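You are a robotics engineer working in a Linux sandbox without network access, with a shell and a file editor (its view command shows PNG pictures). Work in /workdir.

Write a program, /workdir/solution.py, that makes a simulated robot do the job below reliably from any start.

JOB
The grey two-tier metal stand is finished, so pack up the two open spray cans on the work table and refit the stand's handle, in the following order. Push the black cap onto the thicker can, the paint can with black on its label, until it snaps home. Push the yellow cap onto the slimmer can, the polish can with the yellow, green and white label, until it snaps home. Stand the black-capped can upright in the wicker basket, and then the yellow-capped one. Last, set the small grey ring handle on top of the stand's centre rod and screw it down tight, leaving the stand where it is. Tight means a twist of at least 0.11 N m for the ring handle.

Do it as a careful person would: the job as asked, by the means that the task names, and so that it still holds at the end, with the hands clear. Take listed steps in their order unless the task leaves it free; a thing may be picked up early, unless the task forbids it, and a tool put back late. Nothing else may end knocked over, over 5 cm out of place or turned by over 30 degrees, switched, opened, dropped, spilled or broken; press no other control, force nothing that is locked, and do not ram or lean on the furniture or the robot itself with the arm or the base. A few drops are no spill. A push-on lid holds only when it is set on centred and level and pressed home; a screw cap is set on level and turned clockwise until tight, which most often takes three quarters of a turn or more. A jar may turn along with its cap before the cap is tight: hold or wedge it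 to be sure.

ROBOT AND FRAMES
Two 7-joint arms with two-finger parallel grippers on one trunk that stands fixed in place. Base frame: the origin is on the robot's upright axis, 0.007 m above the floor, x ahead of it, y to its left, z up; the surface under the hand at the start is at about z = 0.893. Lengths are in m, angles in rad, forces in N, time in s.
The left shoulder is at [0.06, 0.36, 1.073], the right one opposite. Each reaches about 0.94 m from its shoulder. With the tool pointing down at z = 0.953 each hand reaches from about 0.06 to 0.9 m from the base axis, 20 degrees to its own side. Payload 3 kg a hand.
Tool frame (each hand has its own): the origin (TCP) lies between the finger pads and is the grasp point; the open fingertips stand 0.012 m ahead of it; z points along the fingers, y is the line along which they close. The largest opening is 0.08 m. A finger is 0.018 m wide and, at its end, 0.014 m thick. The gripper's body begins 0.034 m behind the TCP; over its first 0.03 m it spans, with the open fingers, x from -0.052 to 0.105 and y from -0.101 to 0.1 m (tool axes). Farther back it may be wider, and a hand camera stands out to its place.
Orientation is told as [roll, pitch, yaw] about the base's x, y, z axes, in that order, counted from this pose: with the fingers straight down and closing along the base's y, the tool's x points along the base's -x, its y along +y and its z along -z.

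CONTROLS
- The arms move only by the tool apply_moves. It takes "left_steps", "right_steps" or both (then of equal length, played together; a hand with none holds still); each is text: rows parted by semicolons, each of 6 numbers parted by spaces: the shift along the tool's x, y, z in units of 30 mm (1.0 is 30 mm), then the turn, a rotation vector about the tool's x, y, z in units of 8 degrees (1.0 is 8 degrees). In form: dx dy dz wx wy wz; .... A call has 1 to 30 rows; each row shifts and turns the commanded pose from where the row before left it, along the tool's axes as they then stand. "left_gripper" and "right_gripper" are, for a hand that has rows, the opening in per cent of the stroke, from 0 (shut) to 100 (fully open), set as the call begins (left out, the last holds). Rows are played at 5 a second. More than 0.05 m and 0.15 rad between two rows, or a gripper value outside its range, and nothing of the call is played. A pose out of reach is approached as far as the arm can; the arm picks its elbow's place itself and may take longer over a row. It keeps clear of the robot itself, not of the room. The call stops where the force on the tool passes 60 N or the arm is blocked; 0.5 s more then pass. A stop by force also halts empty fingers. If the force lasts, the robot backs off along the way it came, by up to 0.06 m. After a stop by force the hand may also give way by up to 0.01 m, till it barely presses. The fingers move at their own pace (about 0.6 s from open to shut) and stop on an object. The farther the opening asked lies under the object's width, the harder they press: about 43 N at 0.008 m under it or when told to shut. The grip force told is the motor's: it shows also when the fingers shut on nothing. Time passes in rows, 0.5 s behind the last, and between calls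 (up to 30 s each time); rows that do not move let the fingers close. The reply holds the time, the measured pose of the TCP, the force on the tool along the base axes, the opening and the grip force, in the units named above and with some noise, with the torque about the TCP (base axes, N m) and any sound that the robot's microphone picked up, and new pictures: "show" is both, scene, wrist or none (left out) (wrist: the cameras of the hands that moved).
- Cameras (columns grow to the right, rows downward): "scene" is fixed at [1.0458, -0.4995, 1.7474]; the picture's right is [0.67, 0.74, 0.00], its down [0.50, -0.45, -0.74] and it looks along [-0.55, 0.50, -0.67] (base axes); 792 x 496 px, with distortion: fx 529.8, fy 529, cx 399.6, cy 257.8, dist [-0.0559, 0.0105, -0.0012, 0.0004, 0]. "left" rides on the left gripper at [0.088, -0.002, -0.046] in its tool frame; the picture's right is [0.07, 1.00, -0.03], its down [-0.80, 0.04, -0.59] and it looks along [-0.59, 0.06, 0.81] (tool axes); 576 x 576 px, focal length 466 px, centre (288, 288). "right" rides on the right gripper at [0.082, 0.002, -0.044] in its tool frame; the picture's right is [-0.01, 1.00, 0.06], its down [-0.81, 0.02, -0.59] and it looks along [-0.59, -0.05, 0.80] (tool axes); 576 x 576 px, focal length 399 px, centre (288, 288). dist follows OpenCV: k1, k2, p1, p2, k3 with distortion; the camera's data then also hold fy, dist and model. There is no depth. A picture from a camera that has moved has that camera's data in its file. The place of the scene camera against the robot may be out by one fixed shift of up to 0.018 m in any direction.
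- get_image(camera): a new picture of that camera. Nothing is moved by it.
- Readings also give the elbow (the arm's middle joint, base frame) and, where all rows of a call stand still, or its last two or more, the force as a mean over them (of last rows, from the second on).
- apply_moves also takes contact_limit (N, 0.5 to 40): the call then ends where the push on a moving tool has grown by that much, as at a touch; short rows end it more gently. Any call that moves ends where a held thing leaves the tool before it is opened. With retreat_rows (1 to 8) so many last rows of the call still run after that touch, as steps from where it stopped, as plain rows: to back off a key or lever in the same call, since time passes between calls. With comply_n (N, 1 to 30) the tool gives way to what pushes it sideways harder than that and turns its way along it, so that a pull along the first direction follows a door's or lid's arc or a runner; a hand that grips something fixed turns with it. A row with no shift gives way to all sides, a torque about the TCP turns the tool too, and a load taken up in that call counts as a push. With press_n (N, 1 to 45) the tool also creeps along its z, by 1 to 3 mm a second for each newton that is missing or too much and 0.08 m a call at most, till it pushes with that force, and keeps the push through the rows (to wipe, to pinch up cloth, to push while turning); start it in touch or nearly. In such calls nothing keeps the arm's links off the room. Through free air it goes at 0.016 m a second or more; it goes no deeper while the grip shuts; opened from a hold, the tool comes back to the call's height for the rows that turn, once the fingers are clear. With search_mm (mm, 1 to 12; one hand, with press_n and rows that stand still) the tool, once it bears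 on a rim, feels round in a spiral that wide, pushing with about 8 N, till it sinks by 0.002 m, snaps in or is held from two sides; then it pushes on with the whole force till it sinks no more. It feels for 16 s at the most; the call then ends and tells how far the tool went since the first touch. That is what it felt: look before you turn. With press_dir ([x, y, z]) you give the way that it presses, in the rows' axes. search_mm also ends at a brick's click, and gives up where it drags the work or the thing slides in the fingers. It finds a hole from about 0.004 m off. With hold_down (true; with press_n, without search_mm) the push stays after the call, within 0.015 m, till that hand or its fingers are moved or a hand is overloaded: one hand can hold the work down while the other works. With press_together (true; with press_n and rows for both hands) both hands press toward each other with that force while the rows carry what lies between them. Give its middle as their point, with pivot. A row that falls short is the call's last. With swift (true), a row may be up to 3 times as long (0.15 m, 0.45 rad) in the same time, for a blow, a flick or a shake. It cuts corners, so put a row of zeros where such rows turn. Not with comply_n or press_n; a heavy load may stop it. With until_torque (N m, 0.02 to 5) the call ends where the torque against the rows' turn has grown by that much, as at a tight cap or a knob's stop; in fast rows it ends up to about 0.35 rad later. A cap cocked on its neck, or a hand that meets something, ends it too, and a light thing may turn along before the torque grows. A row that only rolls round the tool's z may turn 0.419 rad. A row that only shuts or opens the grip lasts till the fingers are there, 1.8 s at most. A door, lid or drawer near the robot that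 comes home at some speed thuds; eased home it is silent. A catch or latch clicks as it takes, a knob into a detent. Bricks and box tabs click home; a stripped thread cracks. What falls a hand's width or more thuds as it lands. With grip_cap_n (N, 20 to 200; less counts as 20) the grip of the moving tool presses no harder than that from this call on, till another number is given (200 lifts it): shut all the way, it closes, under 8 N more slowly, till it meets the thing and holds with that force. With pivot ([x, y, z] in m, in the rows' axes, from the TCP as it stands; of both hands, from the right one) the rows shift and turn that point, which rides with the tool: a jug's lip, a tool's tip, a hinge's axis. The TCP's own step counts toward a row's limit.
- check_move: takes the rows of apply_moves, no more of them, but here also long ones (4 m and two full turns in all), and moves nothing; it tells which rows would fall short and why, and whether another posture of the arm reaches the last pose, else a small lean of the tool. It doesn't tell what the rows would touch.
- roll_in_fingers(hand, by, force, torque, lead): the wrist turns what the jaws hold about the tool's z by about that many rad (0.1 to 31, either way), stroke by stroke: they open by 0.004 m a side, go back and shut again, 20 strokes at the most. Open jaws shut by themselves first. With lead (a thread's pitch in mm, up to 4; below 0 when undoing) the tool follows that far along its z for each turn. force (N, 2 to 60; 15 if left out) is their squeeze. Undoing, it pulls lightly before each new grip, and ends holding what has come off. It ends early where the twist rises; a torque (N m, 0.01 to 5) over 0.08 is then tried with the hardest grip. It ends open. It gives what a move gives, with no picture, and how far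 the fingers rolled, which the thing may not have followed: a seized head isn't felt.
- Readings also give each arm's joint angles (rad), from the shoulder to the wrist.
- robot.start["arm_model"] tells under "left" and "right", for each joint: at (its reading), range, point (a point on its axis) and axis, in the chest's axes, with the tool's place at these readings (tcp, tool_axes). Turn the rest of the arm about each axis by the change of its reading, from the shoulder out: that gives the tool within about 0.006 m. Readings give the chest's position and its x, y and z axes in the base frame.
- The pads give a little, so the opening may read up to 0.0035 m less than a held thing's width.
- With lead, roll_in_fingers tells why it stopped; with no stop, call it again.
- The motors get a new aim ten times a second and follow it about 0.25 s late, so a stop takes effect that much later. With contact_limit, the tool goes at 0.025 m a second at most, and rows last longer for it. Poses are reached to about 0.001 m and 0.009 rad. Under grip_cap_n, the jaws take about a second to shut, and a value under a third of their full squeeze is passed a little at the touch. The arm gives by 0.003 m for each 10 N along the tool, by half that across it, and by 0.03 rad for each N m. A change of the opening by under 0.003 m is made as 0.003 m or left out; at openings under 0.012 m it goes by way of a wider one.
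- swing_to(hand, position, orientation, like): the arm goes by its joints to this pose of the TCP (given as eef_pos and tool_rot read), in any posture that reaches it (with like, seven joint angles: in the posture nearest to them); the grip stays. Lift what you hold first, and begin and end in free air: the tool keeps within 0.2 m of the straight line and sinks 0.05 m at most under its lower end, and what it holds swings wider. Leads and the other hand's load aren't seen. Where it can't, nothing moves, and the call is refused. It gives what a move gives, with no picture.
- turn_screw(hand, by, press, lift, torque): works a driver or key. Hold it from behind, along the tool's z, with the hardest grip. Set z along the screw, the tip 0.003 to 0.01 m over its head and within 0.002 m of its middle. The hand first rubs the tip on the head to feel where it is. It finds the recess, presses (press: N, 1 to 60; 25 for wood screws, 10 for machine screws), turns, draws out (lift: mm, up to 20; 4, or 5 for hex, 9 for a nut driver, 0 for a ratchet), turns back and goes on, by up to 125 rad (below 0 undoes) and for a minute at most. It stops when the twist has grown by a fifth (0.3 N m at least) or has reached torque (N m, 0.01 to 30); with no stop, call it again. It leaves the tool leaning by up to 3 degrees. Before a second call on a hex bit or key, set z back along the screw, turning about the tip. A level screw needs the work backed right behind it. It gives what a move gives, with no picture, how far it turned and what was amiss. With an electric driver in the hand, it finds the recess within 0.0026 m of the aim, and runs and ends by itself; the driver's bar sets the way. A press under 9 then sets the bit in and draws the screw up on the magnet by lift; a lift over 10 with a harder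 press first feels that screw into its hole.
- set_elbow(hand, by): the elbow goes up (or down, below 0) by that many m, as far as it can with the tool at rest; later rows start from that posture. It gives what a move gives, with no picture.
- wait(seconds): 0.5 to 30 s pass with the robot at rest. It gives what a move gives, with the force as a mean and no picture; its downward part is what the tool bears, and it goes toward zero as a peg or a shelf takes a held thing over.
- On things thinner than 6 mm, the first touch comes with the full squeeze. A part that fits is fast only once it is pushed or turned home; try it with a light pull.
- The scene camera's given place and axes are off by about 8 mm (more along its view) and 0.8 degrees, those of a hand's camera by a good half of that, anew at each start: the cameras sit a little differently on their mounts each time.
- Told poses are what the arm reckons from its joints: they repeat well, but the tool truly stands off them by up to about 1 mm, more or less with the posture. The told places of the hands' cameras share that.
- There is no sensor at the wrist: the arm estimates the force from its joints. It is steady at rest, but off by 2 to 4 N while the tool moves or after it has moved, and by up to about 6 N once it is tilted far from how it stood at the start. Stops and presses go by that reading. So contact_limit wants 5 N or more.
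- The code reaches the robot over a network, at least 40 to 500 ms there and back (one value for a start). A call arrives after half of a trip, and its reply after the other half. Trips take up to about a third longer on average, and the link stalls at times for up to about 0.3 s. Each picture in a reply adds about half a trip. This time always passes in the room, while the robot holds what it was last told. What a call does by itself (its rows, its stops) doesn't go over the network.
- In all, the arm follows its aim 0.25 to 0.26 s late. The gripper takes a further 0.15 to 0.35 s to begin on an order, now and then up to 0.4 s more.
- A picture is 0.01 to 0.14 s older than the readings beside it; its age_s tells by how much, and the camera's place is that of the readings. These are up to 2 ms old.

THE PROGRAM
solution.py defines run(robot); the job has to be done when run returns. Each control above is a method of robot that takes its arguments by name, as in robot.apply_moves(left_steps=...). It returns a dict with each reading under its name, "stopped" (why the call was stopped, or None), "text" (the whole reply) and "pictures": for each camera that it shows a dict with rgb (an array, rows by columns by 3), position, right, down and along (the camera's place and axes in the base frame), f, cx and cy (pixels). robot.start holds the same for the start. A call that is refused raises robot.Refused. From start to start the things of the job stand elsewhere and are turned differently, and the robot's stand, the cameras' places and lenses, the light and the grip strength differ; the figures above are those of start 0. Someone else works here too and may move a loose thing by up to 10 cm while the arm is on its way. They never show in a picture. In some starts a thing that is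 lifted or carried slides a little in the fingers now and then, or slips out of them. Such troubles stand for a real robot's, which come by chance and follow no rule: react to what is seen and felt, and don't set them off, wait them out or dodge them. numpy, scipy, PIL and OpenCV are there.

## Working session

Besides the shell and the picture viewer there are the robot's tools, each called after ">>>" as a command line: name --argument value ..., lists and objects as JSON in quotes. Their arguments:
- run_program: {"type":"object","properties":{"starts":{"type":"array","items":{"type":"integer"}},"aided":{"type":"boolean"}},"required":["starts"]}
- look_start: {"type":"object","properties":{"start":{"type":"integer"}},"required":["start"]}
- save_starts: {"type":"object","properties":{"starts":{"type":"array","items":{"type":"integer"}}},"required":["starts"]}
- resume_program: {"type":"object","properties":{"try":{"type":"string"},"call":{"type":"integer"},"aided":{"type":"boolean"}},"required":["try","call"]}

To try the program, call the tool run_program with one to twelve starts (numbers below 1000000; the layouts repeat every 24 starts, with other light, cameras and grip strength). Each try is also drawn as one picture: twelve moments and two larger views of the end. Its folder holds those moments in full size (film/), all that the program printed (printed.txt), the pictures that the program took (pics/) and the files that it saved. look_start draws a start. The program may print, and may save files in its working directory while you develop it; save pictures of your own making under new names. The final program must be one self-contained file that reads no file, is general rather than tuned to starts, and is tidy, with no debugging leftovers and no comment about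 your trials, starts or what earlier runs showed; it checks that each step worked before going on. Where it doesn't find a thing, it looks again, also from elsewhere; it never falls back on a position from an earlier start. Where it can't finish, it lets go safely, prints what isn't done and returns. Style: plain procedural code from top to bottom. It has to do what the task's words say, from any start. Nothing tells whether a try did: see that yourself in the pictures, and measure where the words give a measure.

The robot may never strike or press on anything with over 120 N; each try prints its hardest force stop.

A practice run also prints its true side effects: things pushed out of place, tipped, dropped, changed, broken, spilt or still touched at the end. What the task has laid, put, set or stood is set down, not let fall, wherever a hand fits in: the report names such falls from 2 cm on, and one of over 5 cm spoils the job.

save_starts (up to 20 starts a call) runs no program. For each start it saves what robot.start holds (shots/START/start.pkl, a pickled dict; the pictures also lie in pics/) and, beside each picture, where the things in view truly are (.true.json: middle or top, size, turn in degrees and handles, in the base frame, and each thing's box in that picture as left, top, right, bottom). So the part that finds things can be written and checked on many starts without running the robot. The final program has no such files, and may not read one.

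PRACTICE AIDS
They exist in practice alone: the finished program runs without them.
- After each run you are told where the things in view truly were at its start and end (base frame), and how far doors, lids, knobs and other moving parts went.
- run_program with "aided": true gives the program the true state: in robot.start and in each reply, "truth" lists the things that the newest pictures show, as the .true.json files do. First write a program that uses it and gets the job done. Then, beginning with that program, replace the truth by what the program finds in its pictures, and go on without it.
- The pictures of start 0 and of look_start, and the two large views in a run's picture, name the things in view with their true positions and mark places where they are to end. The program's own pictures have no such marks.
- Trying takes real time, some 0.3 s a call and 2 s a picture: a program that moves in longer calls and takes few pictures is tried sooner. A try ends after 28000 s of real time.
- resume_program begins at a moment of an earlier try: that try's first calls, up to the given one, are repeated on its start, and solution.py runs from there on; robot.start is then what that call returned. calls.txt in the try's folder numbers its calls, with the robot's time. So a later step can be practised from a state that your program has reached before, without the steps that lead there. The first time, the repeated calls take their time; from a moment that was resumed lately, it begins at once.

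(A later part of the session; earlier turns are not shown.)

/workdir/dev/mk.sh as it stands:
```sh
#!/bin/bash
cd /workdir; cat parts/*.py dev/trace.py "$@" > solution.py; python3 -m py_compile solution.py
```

```bash
cd /workdir && dev/mk.sh; cat dev/s.sh
```

```text
#!/bin/bash
# one-paragraph summary of each try of a run
for d in /workdir/runs/$1*; do echo "== ${d##*/}: $(grep -E '^ +take |PRINT|NO|heard|left the tool|holds: False|Error|cpu|STOP.*torque' $d/log.txt | sed -E 's/^ +take (.)[a-z]* ?(capped )?([a-z]*) ([lr] c[0-9.]+ t-?[0-9]+).*/\1\2\3 \4/; s/^ *([0-9]+) t[0-9]+ ([a-z_]+).*(heard: .*|left the tool)/\1 \2 \3/; s/^ *([0-9]+) .*STOP ([0-9]+).*torque.*/T\2/; s/PRINT Trying again, since(.{0,70}).*/!\1/; s/^ +//; s/in_reach: NO.*/nr/; s/heard: //' | uniq -c | sed -E 's/^ *1 //; s/^ +//' | paste -sd'|' | cut -c1-${2:-700})"; done
```

>>> run_program --starts '[78,88,90,91,92,93,94,95,96,97,98,99]' --aided true

```text
start 78: the program ran to its end; ended at 611 s after 279 calls; force stops 0; side effects: none; picture: runs/037_start78/film.png
truly, at the start (base frame, m): spray can middle [0.875, -0.064, 1.001], turned 116.0 degrees; furniture polish can middle [0.658, 0.17, 1.01], turned 60.0 degrees; wicker basket top [0.609, -0.327, 0.913], turned -174.0 degrees; two-tier stand middle [0.441, 0.378, 1.055], turned 168.0 degrees; wicker basket middle [0.609, -0.327, 0.971], turned -174.0 degrees; plastic scraper middle [0.63, -0.571, 0.918], turned 104.0 degrees; lid middle [0.529, -0.112, 0.933], turned 91.0 degrees
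truly, at the end (base frame, m): spray can middle [0.681, -0.358, 1.009], turned 87.0 degrees; furniture polish can middle [0.575, -0.298, 1.018], turned 2.0 degrees; wicker basket top [0.609, -0.327, 0.913], turned -174.0 degrees; two-tier stand middle [0.444, 0.381, 1.055], turned 168.0 degrees; ring handle middle [0.444, 0.381, 1.24], turned -28.0 degrees; lid middle [0.575, -0.298, 1.118], turned 79.0 degrees

start 88: the program ran to its end; ended at 869 s after 377 calls; force stops 0; side effects: none; picture: runs/037_start88/film.png
truly, at the start (base frame, m): spray can middle [0.866, -0.4, 0.989], turned 24.0 degrees; furniture polish can middle [0.89, -0.173, 0.998], turned -63.0 degrees; wicker basket top [0.6, -0.398, 0.91], turned 173.0 degrees; two-tier stand middle [0.628, 0.316, 1.052], turned 9.0 degrees; ring handle middle [0.582, 0.125, 0.908], turned 83.0 degrees; lid middle [0.645, 0.012, 0.927], turned 142.0 degrees
truly, at the end (base frame, m): spray can middle [0.508, -0.427, 0.998], turned -60.0 degrees; furniture polish can middle [0.626, -0.441, 1.006], turned -147.0 degrees; two-tier stand middle [0.63, 0.315, 1.052], turned 8.0 degrees; ring handle middle [0.63, 0.315, 1.237], turned -41.0 degrees; lid middle [0.508, -0.427, 1.08], turned 43.0 degrees; lid middle [0.626, -0.441, 1.097], turned 120.0 degrees
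Trying again, since the black capped can slipped out of the fingers.
Trying again, since the black capped can slipped out of the fingers.

start 90: the program ran to its end; ended at 822 s after 317 calls; force stops 0; side effects: none; picture: runs/037_start90/film.png
truly, at the start (base frame, m): spray can middle [0.616, -0.03, 0.981], turned 170.0 degrees; furniture polish can middle [0.896, -0.128, 0.994], turned 82.0 degrees; wicker basket top [0.603, -0.574, 0.921], turned 95.0 degrees; two-tier stand middle [0.591, 0.302, 1.045], turned 98.0 degrees; lid middle [0.512, -0.163, 0.92], turned 85.0 degrees
truly, at the end (base frame, m): spray can middle [0.558, -0.47, 0.996], turned 5.0 degrees; furniture polish can middle [0.642, -0.532, 1.016], turned 90.0 degrees; wicker basket top [0.605, -0.58, 0.922], turned 93.0 degrees; two-tier stand middle [0.594, 0.304, 1.045], turned 93.0 degrees; ring handle middle [0.594, 0.304, 1.231], turned -44.0 degrees; lid middle [0.557, -0.461, 1.076], turned -79.0 degrees; lid middle [0.642, -0.522, 1.109], turned -162.0 degrees
Trying again, since the black capped can slipped out of the fingers.

start 91: the program ran to its end; ended at 580 s after 257 calls; force stops 0; side effects: none; picture: runs/037_start91/film.png
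truly, at the start (base frame, m): spray can middle [0.861, -0.071, 0.991], turned -73.0 degrees; furniture polish can middle [0.641, -0.046, 1.0], turned -175.0 degrees; wicker basket top [0.554, -0.305, 0.909], turned -179.0 degrees; two-tier stand middle [0.473, 0.412, 1.051], turned -87.0 degrees
truly, at the end (base frame, m): spray can middle [0.49, -0.27, 0.999], turned -1.0 degrees; furniture polish can middle [0.622, -0.345, 1.008], turned 135.0 degrees; wicker basket top [0.554, -0.305, 0.909], turned -179.0 degrees; two-tier stand middle [0.473, 0.41, 1.051], turned -93.0 degrees; ring handle middle [0.473, 0.41, 1.236], turned -34.0 degrees; lid middle [0.49, -0.27, 1.083], turned -106.0 degrees; lid middle [0.622, -0.345, 1.101], turned -5.0 degrees

start 92: the program ran to its end; ended at 575 s after 239 calls; force stops 0; side effects: none; picture: runs/037_start92/film.png
truly, at the start (base frame, m): spray can middle [0.795, -0.013, 0.983], turned 10.0 degrees; furniture polish can middle [0.642, -0.128, 0.995], turned 53.0 degrees; wicker basket top [0.583, -0.333, 0.899], turned -176.0 degrees; two-tier stand middle [0.588, 0.379, 1.041], turned -3.0 degrees; ring handle middle [0.445, 0.187, 0.897], turned 68.0 degrees; lid middle [0.548, 0.084, 0.919], turned 120.0 degrees
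truly, at the end (base frame, m): spray can middle [0.652, -0.364, 0.99], turned 10.0 degrees; furniture polish can middle [0.548, -0.374, 1.002], turned 97.0 degrees; wicker basket top [0.583, -0.333, 0.899], turned -176.0 degrees; two-tier stand middle [0.586, 0.379, 1.041], turned -11.0 degrees; ring handle middle [0.586, 0.379, 1.226], turned -43.0 degrees; lid middle [0.548, -0.374, 1.1], turned 164.0 degrees; lid middle [0.652, -0.364, 1.076], turned 171.0 degrees

start 93: the program ran to its end; ended at 677 s after 292 calls; force stops 0; side effects: none; picture: runs/037_start93/film.png
truly, at the start (base frame, m): spray can middle [0.896, -0.17, 0.996], turned 133.0 degrees; furniture polish can middle [0.774, -0.253, 0.998], turned -34.0 degrees; wicker basket top [0.554, -0.427, 0.915], turned 176.0 degrees; two-tier stand middle [0.583, 0.293, 1.057], turned -7.0 degrees; wicker basket middle [0.554, -0.427, 0.972], turned 176.0 degrees; lid middle [0.526, -0.184, 0.933], turned 137.0 degrees
truly, at the end (base frame, m): spray can middle [0.462, -0.456, 1.004], turned 43.0 degrees; furniture polish can middle [0.588, -0.45, 1.006], turned -95.0 degrees; wicker basket top [0.554, -0.427, 0.915], turned 176.0 degrees; two-tier stand middle [0.583, 0.292, 1.057], turned -5.0 degrees; ring handle middle [0.583, 0.292, 1.243], turned -37.0 degrees; lid middle [0.462, -0.456, 1.087], turned 148.0 degrees; lid middle [0.588, -0.45, 1.092], turned 71.0 degrees
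Trying again, since the ring slipped out of the fingers.

start 94: the program ran to its end; ended at 663 s after 274 calls; force stops 0; side effects: none; picture: runs/037_start94/film.png
truly, at the start (base frame, m): spray can middle [0.7, -0.18, 0.989], turned -88.0 degrees; furniture polish can middle [0.742, -0.078, 1.005], turned 2.0 degrees; wicker basket top [0.559, -0.38, 0.914], turned 176.0 degrees; two-tier stand middle [0.613, 0.339, 1.056], turned 3.0 degrees; lid middle [0.517, -0.144, 0.93], turned 138.0 degrees
truly, at the end (base frame, m): spray can middle [0.463, -0.41, 0.997], turned -131.0 degrees; furniture polish can middle [0.589, -0.422, 1.013], turned -89.0 degrees; two-tier stand middle [0.615, 0.339, 1.056], turned 2.0 degrees; ring handle middle [0.615, 0.339, 1.242], turned -39.0 degrees; lid middle [0.463, -0.41, 1.075], turned 82.0 degrees; lid middle [0.589, -0.422, 1.107], turned -79.0 degrees

start 95: the program ran to its end; ended at 622 s after 244 calls; force stops 0; side effects: none; picture: runs/037_start95/film.png
truly, at the start (base frame, m): spray can middle [0.833, -0.073, 0.997], turned 140.0 degrees; furniture polish can middle [0.624, 0.134, 1.002], turned 23.0 degrees; wicker basket top [0.672, -0.492, 0.93], turned 77.0 degrees; two-tier stand middle [0.563, 0.419, 1.055], turned 97.0 degrees
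truly, at the end (base frame, m): spray can middle [0.644, -0.365, 1.009], turned 158.0 degrees; furniture polish can middle [0.684, -0.434, 1.02], turned -11.0 degrees; wicker basket top [0.646, -0.496, 0.931], turned 71.0 degrees; two-tier stand middle [0.565, 0.421, 1.055], turned 97.0 degrees; ring handle middle [0.565, 0.421, 1.24], turned -33.0 degrees; lid middle [0.648, -0.355, 1.095], turned -128.0 degrees

start 96: the program ran to its end; ended at 592 s after 262 calls; force stops 0; side effects: none; picture: runs/037_start96/film.png
truly, at the start (base frame, m): spray can middle [0.857, -0.113, 0.984], turned 68.0 degrees; furniture polish can middle [0.667, 0.19, 0.997], turned -24.0 degrees; wicker basket top [0.588, -0.272, 0.9], turned -177.0 degrees; two-tier stand middle [0.562, 0.425, 1.043], turned 105.0 degrees; lid middle [0.527, -0.03, 0.919], turned 55.0 degrees; wicker basket middle [0.588, -0.272, 0.953], turned -177.0 degrees
truly, at the end (base frame, m): spray can middle [0.679, -0.302, 0.991], turned 33.0 degrees; furniture polish can middle [0.491, -0.241, 1.004], turned -16.0 degrees; wicker basket top [0.588, -0.272, 0.9], turned -177.0 degrees; two-tier stand middle [0.567, 0.435, 1.043], turned 87.0 degrees; ring handle middle [0.567, 0.435, 1.228], turned 163.0 degrees; lid middle [0.491, -0.241, 1.103], turned 48.0 degrees
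Giving up, since the ring did not come tight.
Not done: screw the ring handle onto the stand.

start 97: the program ran to its end; ended at 437 s after 206 calls; force stops 0; side effects: none; picture: runs/037_start97/film.png
truly, at the start (base frame, m): spray can middle [0.891, 0.033, 0.994], turned 164.0 degrees; furniture polish can middle [0.772, 0.085, 0.994], turned -106.0 degrees; wicker basket top [0.763, -0.52, 0.93], turned 76.0 degrees; two-tier stand middle [0.496, 0.433, 1.052], turned 179.0 degrees; ring handle middle [0.522, 0.234, 0.908], turned 139.0 degrees
truly, at the end (base frame, m): spray can middle [0.557, -0.241, 0.994], turned -80.0 degrees; furniture polish can middle [0.771, 0.083, 0.994], turned -107.0 degrees; wicker basket top [0.764, -0.52, 0.93], turned 76.0 degrees; two-tier stand middle [0.496, 0.433, 1.052], turned 179.0 degrees; lid middle [0.557, -0.241, 1.079], turned 86.0 degrees; plastic scraper middle [0.722, -0.534, 0.916], turned 86.0 degrees; wicker basket middle [0.767, -0.516, 0.987], turned 76.0 degrees
Trying again, since the black cap slipped out of the fingers.
Trying again, since the black capped can slipped out of the fingers.
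Trying again, since the black capped can slipped out of the fingers.
Trying again, since the left hand finds no free way.
Trying again, since the left hand finds no free way.
Trying again, since the left hand finds no free way.
Trying again, since the left hand finds no free way.
Trying again, since the left hand finds no free way.
Trying again, since the left hand finds no free way.
Trying again, since the left hand finds no free way.
Trying again, since the left hand finds no free way.
Trying again, since the left hand finds no free way.
Trying again, since the left hand finds no free way.
While clearing the left hand: the left hand finds no free way.
Not done: stand the black-capped can in the basket.
Not done: stand the yellow-capped can in the basket.
Not done: screw the ring handle onto the stand.

start 98: the program ran to its end; ended at 706 s after 316 calls; force stops 0; side effects: none; picture: runs/037_start98/film.png
truly, at the start (base frame, m): spray can middle [0.906, -0.229, 1.0], turned -53.0 degrees; furniture polish can middle [0.891, -0.093, 1.006], turned 41.0 degrees; wicker basket top [0.648, -0.576, 0.936], turned 56.0 degrees; two-tier stand middle [0.648, 0.356, 1.057], turned 100.0 degrees
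truly, at the end (base frame, m): spray can middle [0.677, -0.465, 1.017], turned -7.0 degrees; furniture polish can middle [0.708, -0.559, 1.031], turned 50.0 degrees; wicker basket top [0.648, -0.576, 0.937], turned 56.0 degrees; two-tier stand middle [0.648, 0.354, 1.057], turned 100.0 degrees; ring handle middle [0.648, 0.354, 1.242], turned -40.0 degrees

start 99: the program ran to its end; ended at 611 s after 242 calls; force stops 0; side effects: none; picture: runs/037_start99/film.png
truly, at the start (base frame, m): spray can middle [0.934, -0.139, 0.989], turned -108.0 degrees; furniture polish can middle [0.799, -0.046, 1.002], turned 140.0 degrees; wicker basket top [0.545, -0.357, 0.91], turned 174.0 degrees; two-tier stand middle [0.608, 0.355, 1.052], turned -91.0 degrees
truly, at the end (base frame, m): spray can middle [0.482, -0.319, 0.997], turned -40.0 degrees; furniture polish can middle [0.61, -0.4, 1.01], turned 54.0 degrees; wicker basket top [0.545, -0.357, 0.91], turned 174.0 degrees; two-tier stand middle [0.61, 0.356, 1.052], turned -94.0 degrees; ring handle middle [0.61, 0.356, 1.237], turned -40.0 degrees; lid middle [0.482, -0.319, 1.078], turned -56.0 degrees; lid middle [0.61, -0.4, 1.105], turned 67.0 degrees
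```

```bash
cd /workdir && ls runs | tail -20 && wc -l parts/*.py && cat dev/l.sh dev/s.sh
```

```text
036_start82
036_start83
036_start84
036_start85
036_start86
036_start87
036_start88
036_start89
037_start78
037_start88
037_start90
037_start91
037_start92
037_start93
037_start94
037_start95
037_start96
037_start97
037_start98
037_start99
   241 parts/10_camera.py
   205 parts/20_shapes.py
   239 parts/25_room.py
   257 parts/30_find.py
   166 parts/40_move.py
   215 parts/50_look.py
   320 parts/60_handle.py
   169 parts/70_cans.py
   191 parts/80_ring.py
    67 parts/90_job.py
  2070 total
#!/bin/bash
# usage: l.sh rundir [from [to]] : compact log
d=$(ls -d /workdir/runs/*$1 | tail -1)
awk -v a=${2:-0} -v b=${3:-9999} '{ if ($1 ~ /^[0-9]+$/) n=$1; if (n>=a && n<=b) print }' $d/log.txt | if [ -z "$Q" ]; then sed 's/ q \[[^]]*\]//'; else cat; fi | sed 's/^ *//; s/-0\([] ]\)/0\1/g' | grep -E -v "${X:-^$}"
#!/bin/bash
# one-paragraph summary of each try of a run
for d in /workdir/runs/$1*; do echo "== ${d##*/}: $(grep -E '^ +take |PRINT|NO|heard|left the tool|holds: False|Error|cpu|STOP.*torque' $d/log.txt | sed -E 's/^ +take (.)[a-z]* ?(capped )?([a-z]*) ([lr] c[0-9.]+ t-?[0-9]+).*/\1\2\3 \4/; s/^ *([0-9]+) t[0-9]+ ([a-z_]+).*(heard: .*|left the tool)/\1 \2 \3/; s/^ *([0-9]+) .*STOP ([0-9]+).*torque.*/T\2/; s/PRINT Trying again, since(.{0,70}).*/!\1/; s/^ +//; s/in_reach: NO.*/nr/; s/heard: //' | uniq -c | sed -E 's/^ *1 //; s/^ +//' | paste -sd'|' | cut -c1-${2:-700})"; done
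```

```bash
cd /workdir && cat parts/40_move.py parts/80_ring.py
```

```text
# ---------------------------------------------------------------- moving

def act(control, **arguments):
    """Call one of the robot's controls, and note from its sounds whether a cap has snapped on or popped off."""
    STATE["reading"] = getattr(STATE["robot"], control)(**arguments)
    sounds = re.findall("snap|pop", " ".join(re.findall("heard:(.*)", STATE["reading"]["text"])))
    if sounds:
        tool = pose("left" if "left_steps" in arguments else arguments.get("hand", "right"))[0]
        things = [*WORLD["things"].values(), *WORLD["lost"].values(), *map(held_thing, STATE["held"])]
        can = min(things, key=lambda thing: np.linalg.norm(middle_of(thing) - tool) + 9 * ("can" not in thing["name"]))
        part = {can["name"].split()[0] + " cap"}
        STATE["done"] = STATE["done"] | part if sounds[-1] == "snap" else STATE["done"] - part
    return STATE["reading"]


def rows_through(hand, stops, step, sweep):
    """Rows that take the hand from where it is through these poses."""
    poses = [pose(hand)]
    for stop in stops:
        poses += between(hand, poses[-1], stop, step, sweep)
    return [np.concatenate([(b[0] - a[0]) @ a[1] / 0.03, turn_between(a[1], b[1]) @ a[1] / np.radians(8)])
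            for a, b in zip(poses, poses[1:])]


def still(count):
    return [np.zeros(6)] * count


def play(rows, **options):
    """Play rows for one or both hands, in as many calls as it takes, up to the first stop."""
    length = max(len(some) for some in rows.values())
    for first in range(0, length, 30):
        steps = {hand + "_steps": "; ".join(" ".join("%.5f" % value for value in row)
                                            for row in (some + still(length - len(some)))[first:first + 30])
                 for hand, some in rows.items()}
        if act("apply_moves", **steps, **options)["stopped"]:
            break
    return STATE["reading"]


def move(hand, *stops, step=0.035, sweep=0.13, **options):
    return play({hand: rows_through(hand, stops, step, sweep)}, **options)


def shifted(at, shift):
    return at[0] + shift, at[1]


def backed(at, distance):
    return shifted(at, -distance * at[1][:, 2])


def set_fingers(hand, opening):
    """Open or shut the fingers and wait for them; gives the opening that they reach."""
    play({hand: still(1)}, **{hand + "_gripper": min(100.0, 100 * opening / 0.08)})
    return read(hand, "width")


def in_frame(thing, at):
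    """A thing as it lies in a frame with this pose."""
    return dict(thing, position=(thing["position"] - at[0]) @ at[1], axes=at[1].T @ thing["axes"])


def from_frame(thing, at):
    return dict(thing, position=at[0] + at[1] @ thing["position"], axes=at[1] @ thing["axes"])


def tool_for(held, goal):
    """The tool's pose that brings a thing, as it lies in the hand, to the pose of goal."""
    axes = goal["axes"] @ held["axes"].T
    return goal["position"] - axes @ held["position"], axes


def holder(name):
    return next((hand for hand, load in STATE["held"].items() if load["name"] == name), None)


def held_thing(hand):
    return from_frame(STATE["held"][hand], pose(hand))


def loaded_hand(hand):
    load = [thing_balls(STATE["held"][hand])] if hand in STATE["held"] else []
    return np.vstack([hand_balls(read(hand, "width"))] + load)


def slack(hand):
    """How far the hand's load could slide down and still be held."""
    return thing_balls(held_thing(hand))[:, 2].max() - pose(hand)[0][2] if hand in STATE["held"] else 0.0


def check_load(hand):
    """Give up the step if what the hand held is gone."""
    if hand in STATE["held"]:
        if STATE["reading"]["stopped"]:
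            act("wait", seconds=0.5)
        if read(hand, "width") < 0.5 * STATE["held"][hand]["width"]:
            thing = held_thing(hand)
            del STATE["held"][hand]
            WORLD["lost"][thing["name"]] = thing
            set_fingers(hand, thing["opening"])
            raise RuntimeError("the %s slipped out of the fingers" % thing["name"])


def go(hand, *stops, **options):
    """Move through free air, and give up the step unless the hand arrives with its load."""
    stopped = move(hand, *stops, **options)["stopped"]
    check_load(hand)
    position, axes = pose(hand)
    if stopped or np.linalg.norm(position - stops[-1][0]) > 0.012 or np.sum(axes * stops[-1][1]) < 1 + 2 * np.cos(0.08):
        STATE["missed"].append((hand, stops[-1]))
        raise RuntimeError("the %s hand did not reach its place" % hand)


def in_reach(hand, stops):
    """Whether the arm itself says that it can follow these poses."""
    rows = rows_through(hand, stops, 0.3, 0.5)
    text = "; ".join(" ".join("%.5f" % value for value in row) for row in rows[:30])
    return "fall short" not in STATE["robot"].check_move(**{hand + "_steps": text})["text"]


def raise_elbow(hand):
    """Bring the elbow back up if it has drifted to one side."""
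    if np.linalg.norm(read(hand, "elbow") - arm_shape(hand, [pose(hand)])[0][0, :2, :3].mean(axis=0)) > 0.06:
        act("set_elbow", hand=hand, by=0.1)


def check_posture(hand, poses):
    """Give up the step unless the arm, as it has come to stand or with its elbow raised, is clear at these poses."""
    for room in (0.015, 0.005, 0.0):
        balls = arm_as_it_is(hand, poses)
        gaps = [distance_to(thing, balls[..., :3]) for thing in all_but()] + [balls[..., 2] - WORLD["table"]]
        if np.min(gaps - balls[..., 3]) > max(np.linalg.norm(wrist_place(hand) - balls[0, 3, :3]) - 0.06, room):
            return
        act("set_elbow", hand=hand, by=0.1)
    STATE["missed"].append((hand, poses[-1]))
    raise RuntimeError("the %s arm has got into an awkward posture" % hand)


def rise(hand, height):
    """Go straight up by this much, or as far as the arm and the things over the hand allow."""
    poses = [shifted(pose(hand), UP * part) for part in np.linspace(0, height, 12)]
    gaps, spares = margins(hand, poses, loaded_hand(hand), all_but())
    free = np.logical_and.accumulate((gaps > min(gaps[0] - 0.002, 0.01)) & (spares >= min(spares[0], 0)))
    move(hand, poses[free.sum() - 1], step=0.015)
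    check_load(hand)


def travel(hand, choices):
    """Go round all obstacles to the first of the choices that can be reached, and tell which it was.

    A choice is a list of poses: the hand goes to the first, and must be able to go on through the rest.
    """
    room, step = (max(0.035, slack(hand)), 0.03) if hand in STATE["held"] else (0.06, 0.04)
    raise_elbow(hand)
    for index, poses in enumerate(choices[:8]):
        stops = route(hand, pose(hand), poses[0], loaded_hand(hand), room)
        if stops and in_reach(hand, stops + poses[1:]):
            go(hand, *stops, step=step)
            if len(poses) > 1:
                check_posture(hand, poses)
            return index
    STATE["missed"] += [(hand, poses[0]) for poses in choices[:1]]
    raise RuntimeError("the %s hand finds no free way" % hand)


# ---------------------------------------------------------------- the ring handle

HUB_OPENING, WIRE_OPENING, PINCH_OPENING = 0.036, 0.024, 0.04
SCREW_PUSH, TIGHT = 42, 0.25
# How the ring lies in the hand that pinches the top of its loop, with the hub pointing along the fingers.
PINCHED = {"position": UP * (RING_RADIUS - 0.004), "axes": frame([0, 1, 0], UP), "opening": PINCH_OPENING}


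def flat_grip(spot, direction, opening, width, tilt=0.0):
    """How the ring lies in a hand that took it from above at this spot, with the fingertips just off the table."""
    ring = flat_ring((0, 0), 0.0)
    height = WORLD["table"] + 0.0015 + 0.012 * np.cos(tilt) + 0.008 * abs(np.sin(tilt))
    axes = frame(-UP, heading(direction)) @ turn([0, tilt, 0])
    position = np.append(to_base(ring, spot)[:2] - 0.009 * axes[:2, 2], height)
    return dict(in_frame(ring, (position, axes)), opening=opening, width=width)


def hub_grip():
    return flat_grip(np.array([0.038, 0, 0]), 0.0, HUB_OPENING, 0.016)


def hub_plans(ring):
    return grip_plans([hub_grip()], [ring], [ring], ("right",))


def lay_ring_ready():
    """Take the ring by its wire and lay it where the right hand has room to take its hub."""
    ring = known("ring")
    places = [flat_ring(spot, angle) for spot in free_spots(ring, 0.68, 2) for angle in np.arange(0, 6.2, np.pi / 8)]
    places = [dict(place, cost=plan["cost"]) for place in places for plan in hub_plans(place)]
    for tilts in ((0.0,), (-0.2, 0.2), (-0.45, 0.45)):
        grips = [flat_grip(RING_RADIUS * heading(angle), angle + side * np.pi / 2, WIRE_OPENING, 0.007, tilt)
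                 for angle in np.radians(np.arange(60, 301, 15)) for side in (-1, 1) for tilt in tilts]
        plans = grip_plans(grips, [ring], places)
        if plans:
            break
    set_down(take("ring", plans), places)


def measure_ring(hand, views):
    """See how the ring lies between the pads."""
    ring, _ = fit_load(hand, views, (0.004, 0.003, 0.003, 0.002, 0.002), 0.6)
    if backing(ring, 1) > 0.4 and abs(ring["position"][1]) < 0.006:
        STATE["held"][hand] = dict(ring, position=ring["position"] * [1, 0, 1])
    return held_thing(hand)


def pinch_approach(at):
    """Where the left hand looks at the ring from aside, waits, and pinches it, with the right hand at this pose."""
    pinch = tool_for(PINCHED, from_frame(STATE["held"]["right"], at))
    return [shifted(backed(pinch, 0.09), 0.06 * at[1][:, 2]), backed(pinch, 0.09), pinch]


def meeting_places():
    """Poses of the right hand, low and well over the table first, at which both hands have room for the ring."""
    spots = sorted(itertools.product((0.6, 0.55, 0.5, 0.45), (0.0, -0.05, -0.1, -0.15), (0.2, 0.24, 0.28, 0.34)),
                   key=lambda spot: abs(spot[0] - 0.57) + 0.2 * abs(spot[1] + 0.05) + spot[2])
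    places = [(spot + UP * WORLD["table"], frame([0, 1, -1], [0, -1, -1])) for spot in spots]
    rooms = [np.hstack([margins(hand, poses, hand_balls(PINCH_OPENING), all_but(), False) for hand, poses in
                        (("right", [at, backed(at, 0.1)]), ("left", pinch_approach(at)))]) for at in places]
    return [at for at, (gaps, spares) in zip(places, rooms) if gaps.min() > 0.03 and spares.min() > 0]


def hand_over():
    """The right hand shows the ring by its hub, and the left pinches the top of its loop."""
    travel("right", [[at] for at in meeting_places()])
    set_fingers("left", PINCH_OPENING)
    aside, ready, _ = pinch_approach(pose("right"))
    travel("left", [[aside, ready]])
    views = look("left")
    go("left", ready)
    at = tool_for(PINCHED, measure_ring("right", views + look("left")))
    go("left", backed(at, 0.04), step=0.015)
    go("left", at, step=0.01, contact_limit=10)
    width = set_fingers("left", 0.0)
    if not 0.003 < width < 0.01:
        let_go("left", PINCH_OPENING)
        raise RuntimeError("the left hand missed the ring")
    STATE["held"]["left"] = dict(STATE["held"].pop("right"), width=width, **PINCHED)
    let_go("right", HUB_OPENING, 0.1)
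    measure_ring("left", look(*HANDS))


def on_rod(hand):
    """The tool's pose that sets the ring's hub upright on the stand's rod."""
    ring = held_thing(hand)
    flat = unit(ring["axes"][:, 2] * [1, 1, 0])
    top = to_base(known("stand"), UP * SHAPES["stand"]["height"])
    return tool_for(STATE["held"][hand], {"position": top + UP * HUB_END, "axes": frame(flat, -UP)})


def set_ring_on(hand):
    """Lower the ring onto the rod, with its loop facing the other hand's camera."""
    top = to_base(known("stand"), UP * SHAPES["stand"]["height"])
    towards = bearing(shoulder("right") - top)
    over = top + UP * (HUB_END + RING_RADIUS + 0.025)
    travel(hand, [[(over, oriented([0, 0, 0], towards + np.pi / 2 + spin))] for spin in (0.0, 0.3, -0.3)])
    point_camera("right", top + UP * 0.03, [top + heading(towards + angle) * away + UP * height
                                            for angle in (-0.2, 0, 0.2) for away in (0.24, 0.3, 0.38)
                                            for height in (0.08, 0.14)])
    views = look(*HANDS)
    measure_ring(hand, views)
    confirm("stand", views)
    at = on_rod(hand)
    go(hand, shifted(at, UP * 0.012), step=0.005, sweep=0.05)
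    if not touch_down(hand, at, 0.006):
        rise(hand, 0.04)
        raise RuntimeError("the ring missed the rod")


def roll(hand, angle, sweep, **options):
    """Turn the tool clockwise about the stand's rod; tells whether the twist stopped it."""
    start, axis = pose(hand), known("stand")["position"]
    stops = [(axis + turn(-UP * part) @ (start[0] - axis), turn(-UP * part) @ start[1])
             for part in np.linspace(0, angle, int(abs(angle) / sweep) + 2)[1:]]
    return "torque" in (move(hand, *stops, sweep=1.0, **options)["stopped"] or "")


def screw_to(hand, spin):
    """Turn the ring on till the tool has this spin; tells whether it came tight before that.

    The push keeps the light stand from turning along. One rise of the twist may be noise; three in a row are not.
    """
    rises = 0
    for _ in range(12):
        remaining = lean_and_spin(hand, *pose(hand))[1] - spin
        if rises == 3 or (remaining < 0.05 and not rises):
            break
        press(hand, SCREW_PUSH, still(5))
        angle, sweep = (0.14, 0.02) if rises else (remaining, 0.112)
        rises = rises + 1 if roll(hand, angle, sweep, press_n=SCREW_PUSH, until_torque=TIGHT) else 0
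    press(hand, 1, still(8))
    return rises == 3


def thread_holds(hand):
    """Pull lightly on the ring, and see whether the stand follows."""
    start, heights = pose(hand), []
    for lift in (0.0, 0.006, 0.012):
        move(hand, shifted(start, UP * lift), step=0.002)
        guesses = [changed(known("stand"), np.eye(9)[2] * up) for up in np.arange(0, lift + 0.001, 0.002)]
        heights.append(fit_best(guesses, look(other_hand(hand)), RISE, (0.003, 0.002, 0.002))["position"][2])
        if lift and heights[-1] - heights[0] > 0.4 * lift:
            move(hand, start, step=0.002)
            return True
    return False


def start_thread(hand):
    """Give the ring its first part of a turn, and let go of it once it holds."""
    press(hand, 12, still(4))
    roll(hand, 1.3, 0.1, press_n=12)
    press(hand, 1, still(6))
    if not thread_holds(hand):
        rise(hand, 0.03)
        raise RuntimeError("the ring's thread did not take")
    del STATE["held"][hand]
    set_fingers(hand, WIDE_OPEN)


def screw_ring(hand):
    """Screw the ring down in half turns, with the fingers across its loop and the palm on top of it."""
    spin, stand = lean_and_spin(hand, *pose(hand))[1] + np.pi / 2, known("stand")
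    middle = to_base(stand, UP * (SHAPES["stand"]["height"] + HUB_END + RING_RADIUS + WIRE_RADIUS + PALM[0, 2]))
    for stroke in range(10):
        at = (middle, oriented([0, 0, 0], spin + np.pi / 2 * (stroke > 0)))
        move(hand, (pose(hand)[0] + UP * 0.004, pose(hand)[1]), shifted(at, UP * 0.008), sweep=0.14)
        if not touch_down(hand, at, 0.012) or abs(set_fingers(hand, 0.0) - 2 * (RING_RADIUS + WIRE_RADIUS)) > 0.008:
            break
        middle = np.append(middle[:2], pose(hand)[0][2])
        if screw_to(hand, spin - np.pi / 2):
            STATE["done"].add("ring")
            break
        set_fingers(hand, WIDE_OPEN)
    let_go(hand, distance=0.09)
    if "ring" not in STATE["done"]:
        raise LookupError("the ring did not come tight")


def fit_ring():
    if not holder("ring"):
        if not any(plan["cost"] < 2.0 for plan in hub_plans(known("ring"))):
            lay_ring_ready()
        take("ring", hub_plans(known("ring")))
    if holder("ring") == "right":
        hand_over()
    set_ring_on("left")
    start_thread("left")
    screw_ring("left")
```

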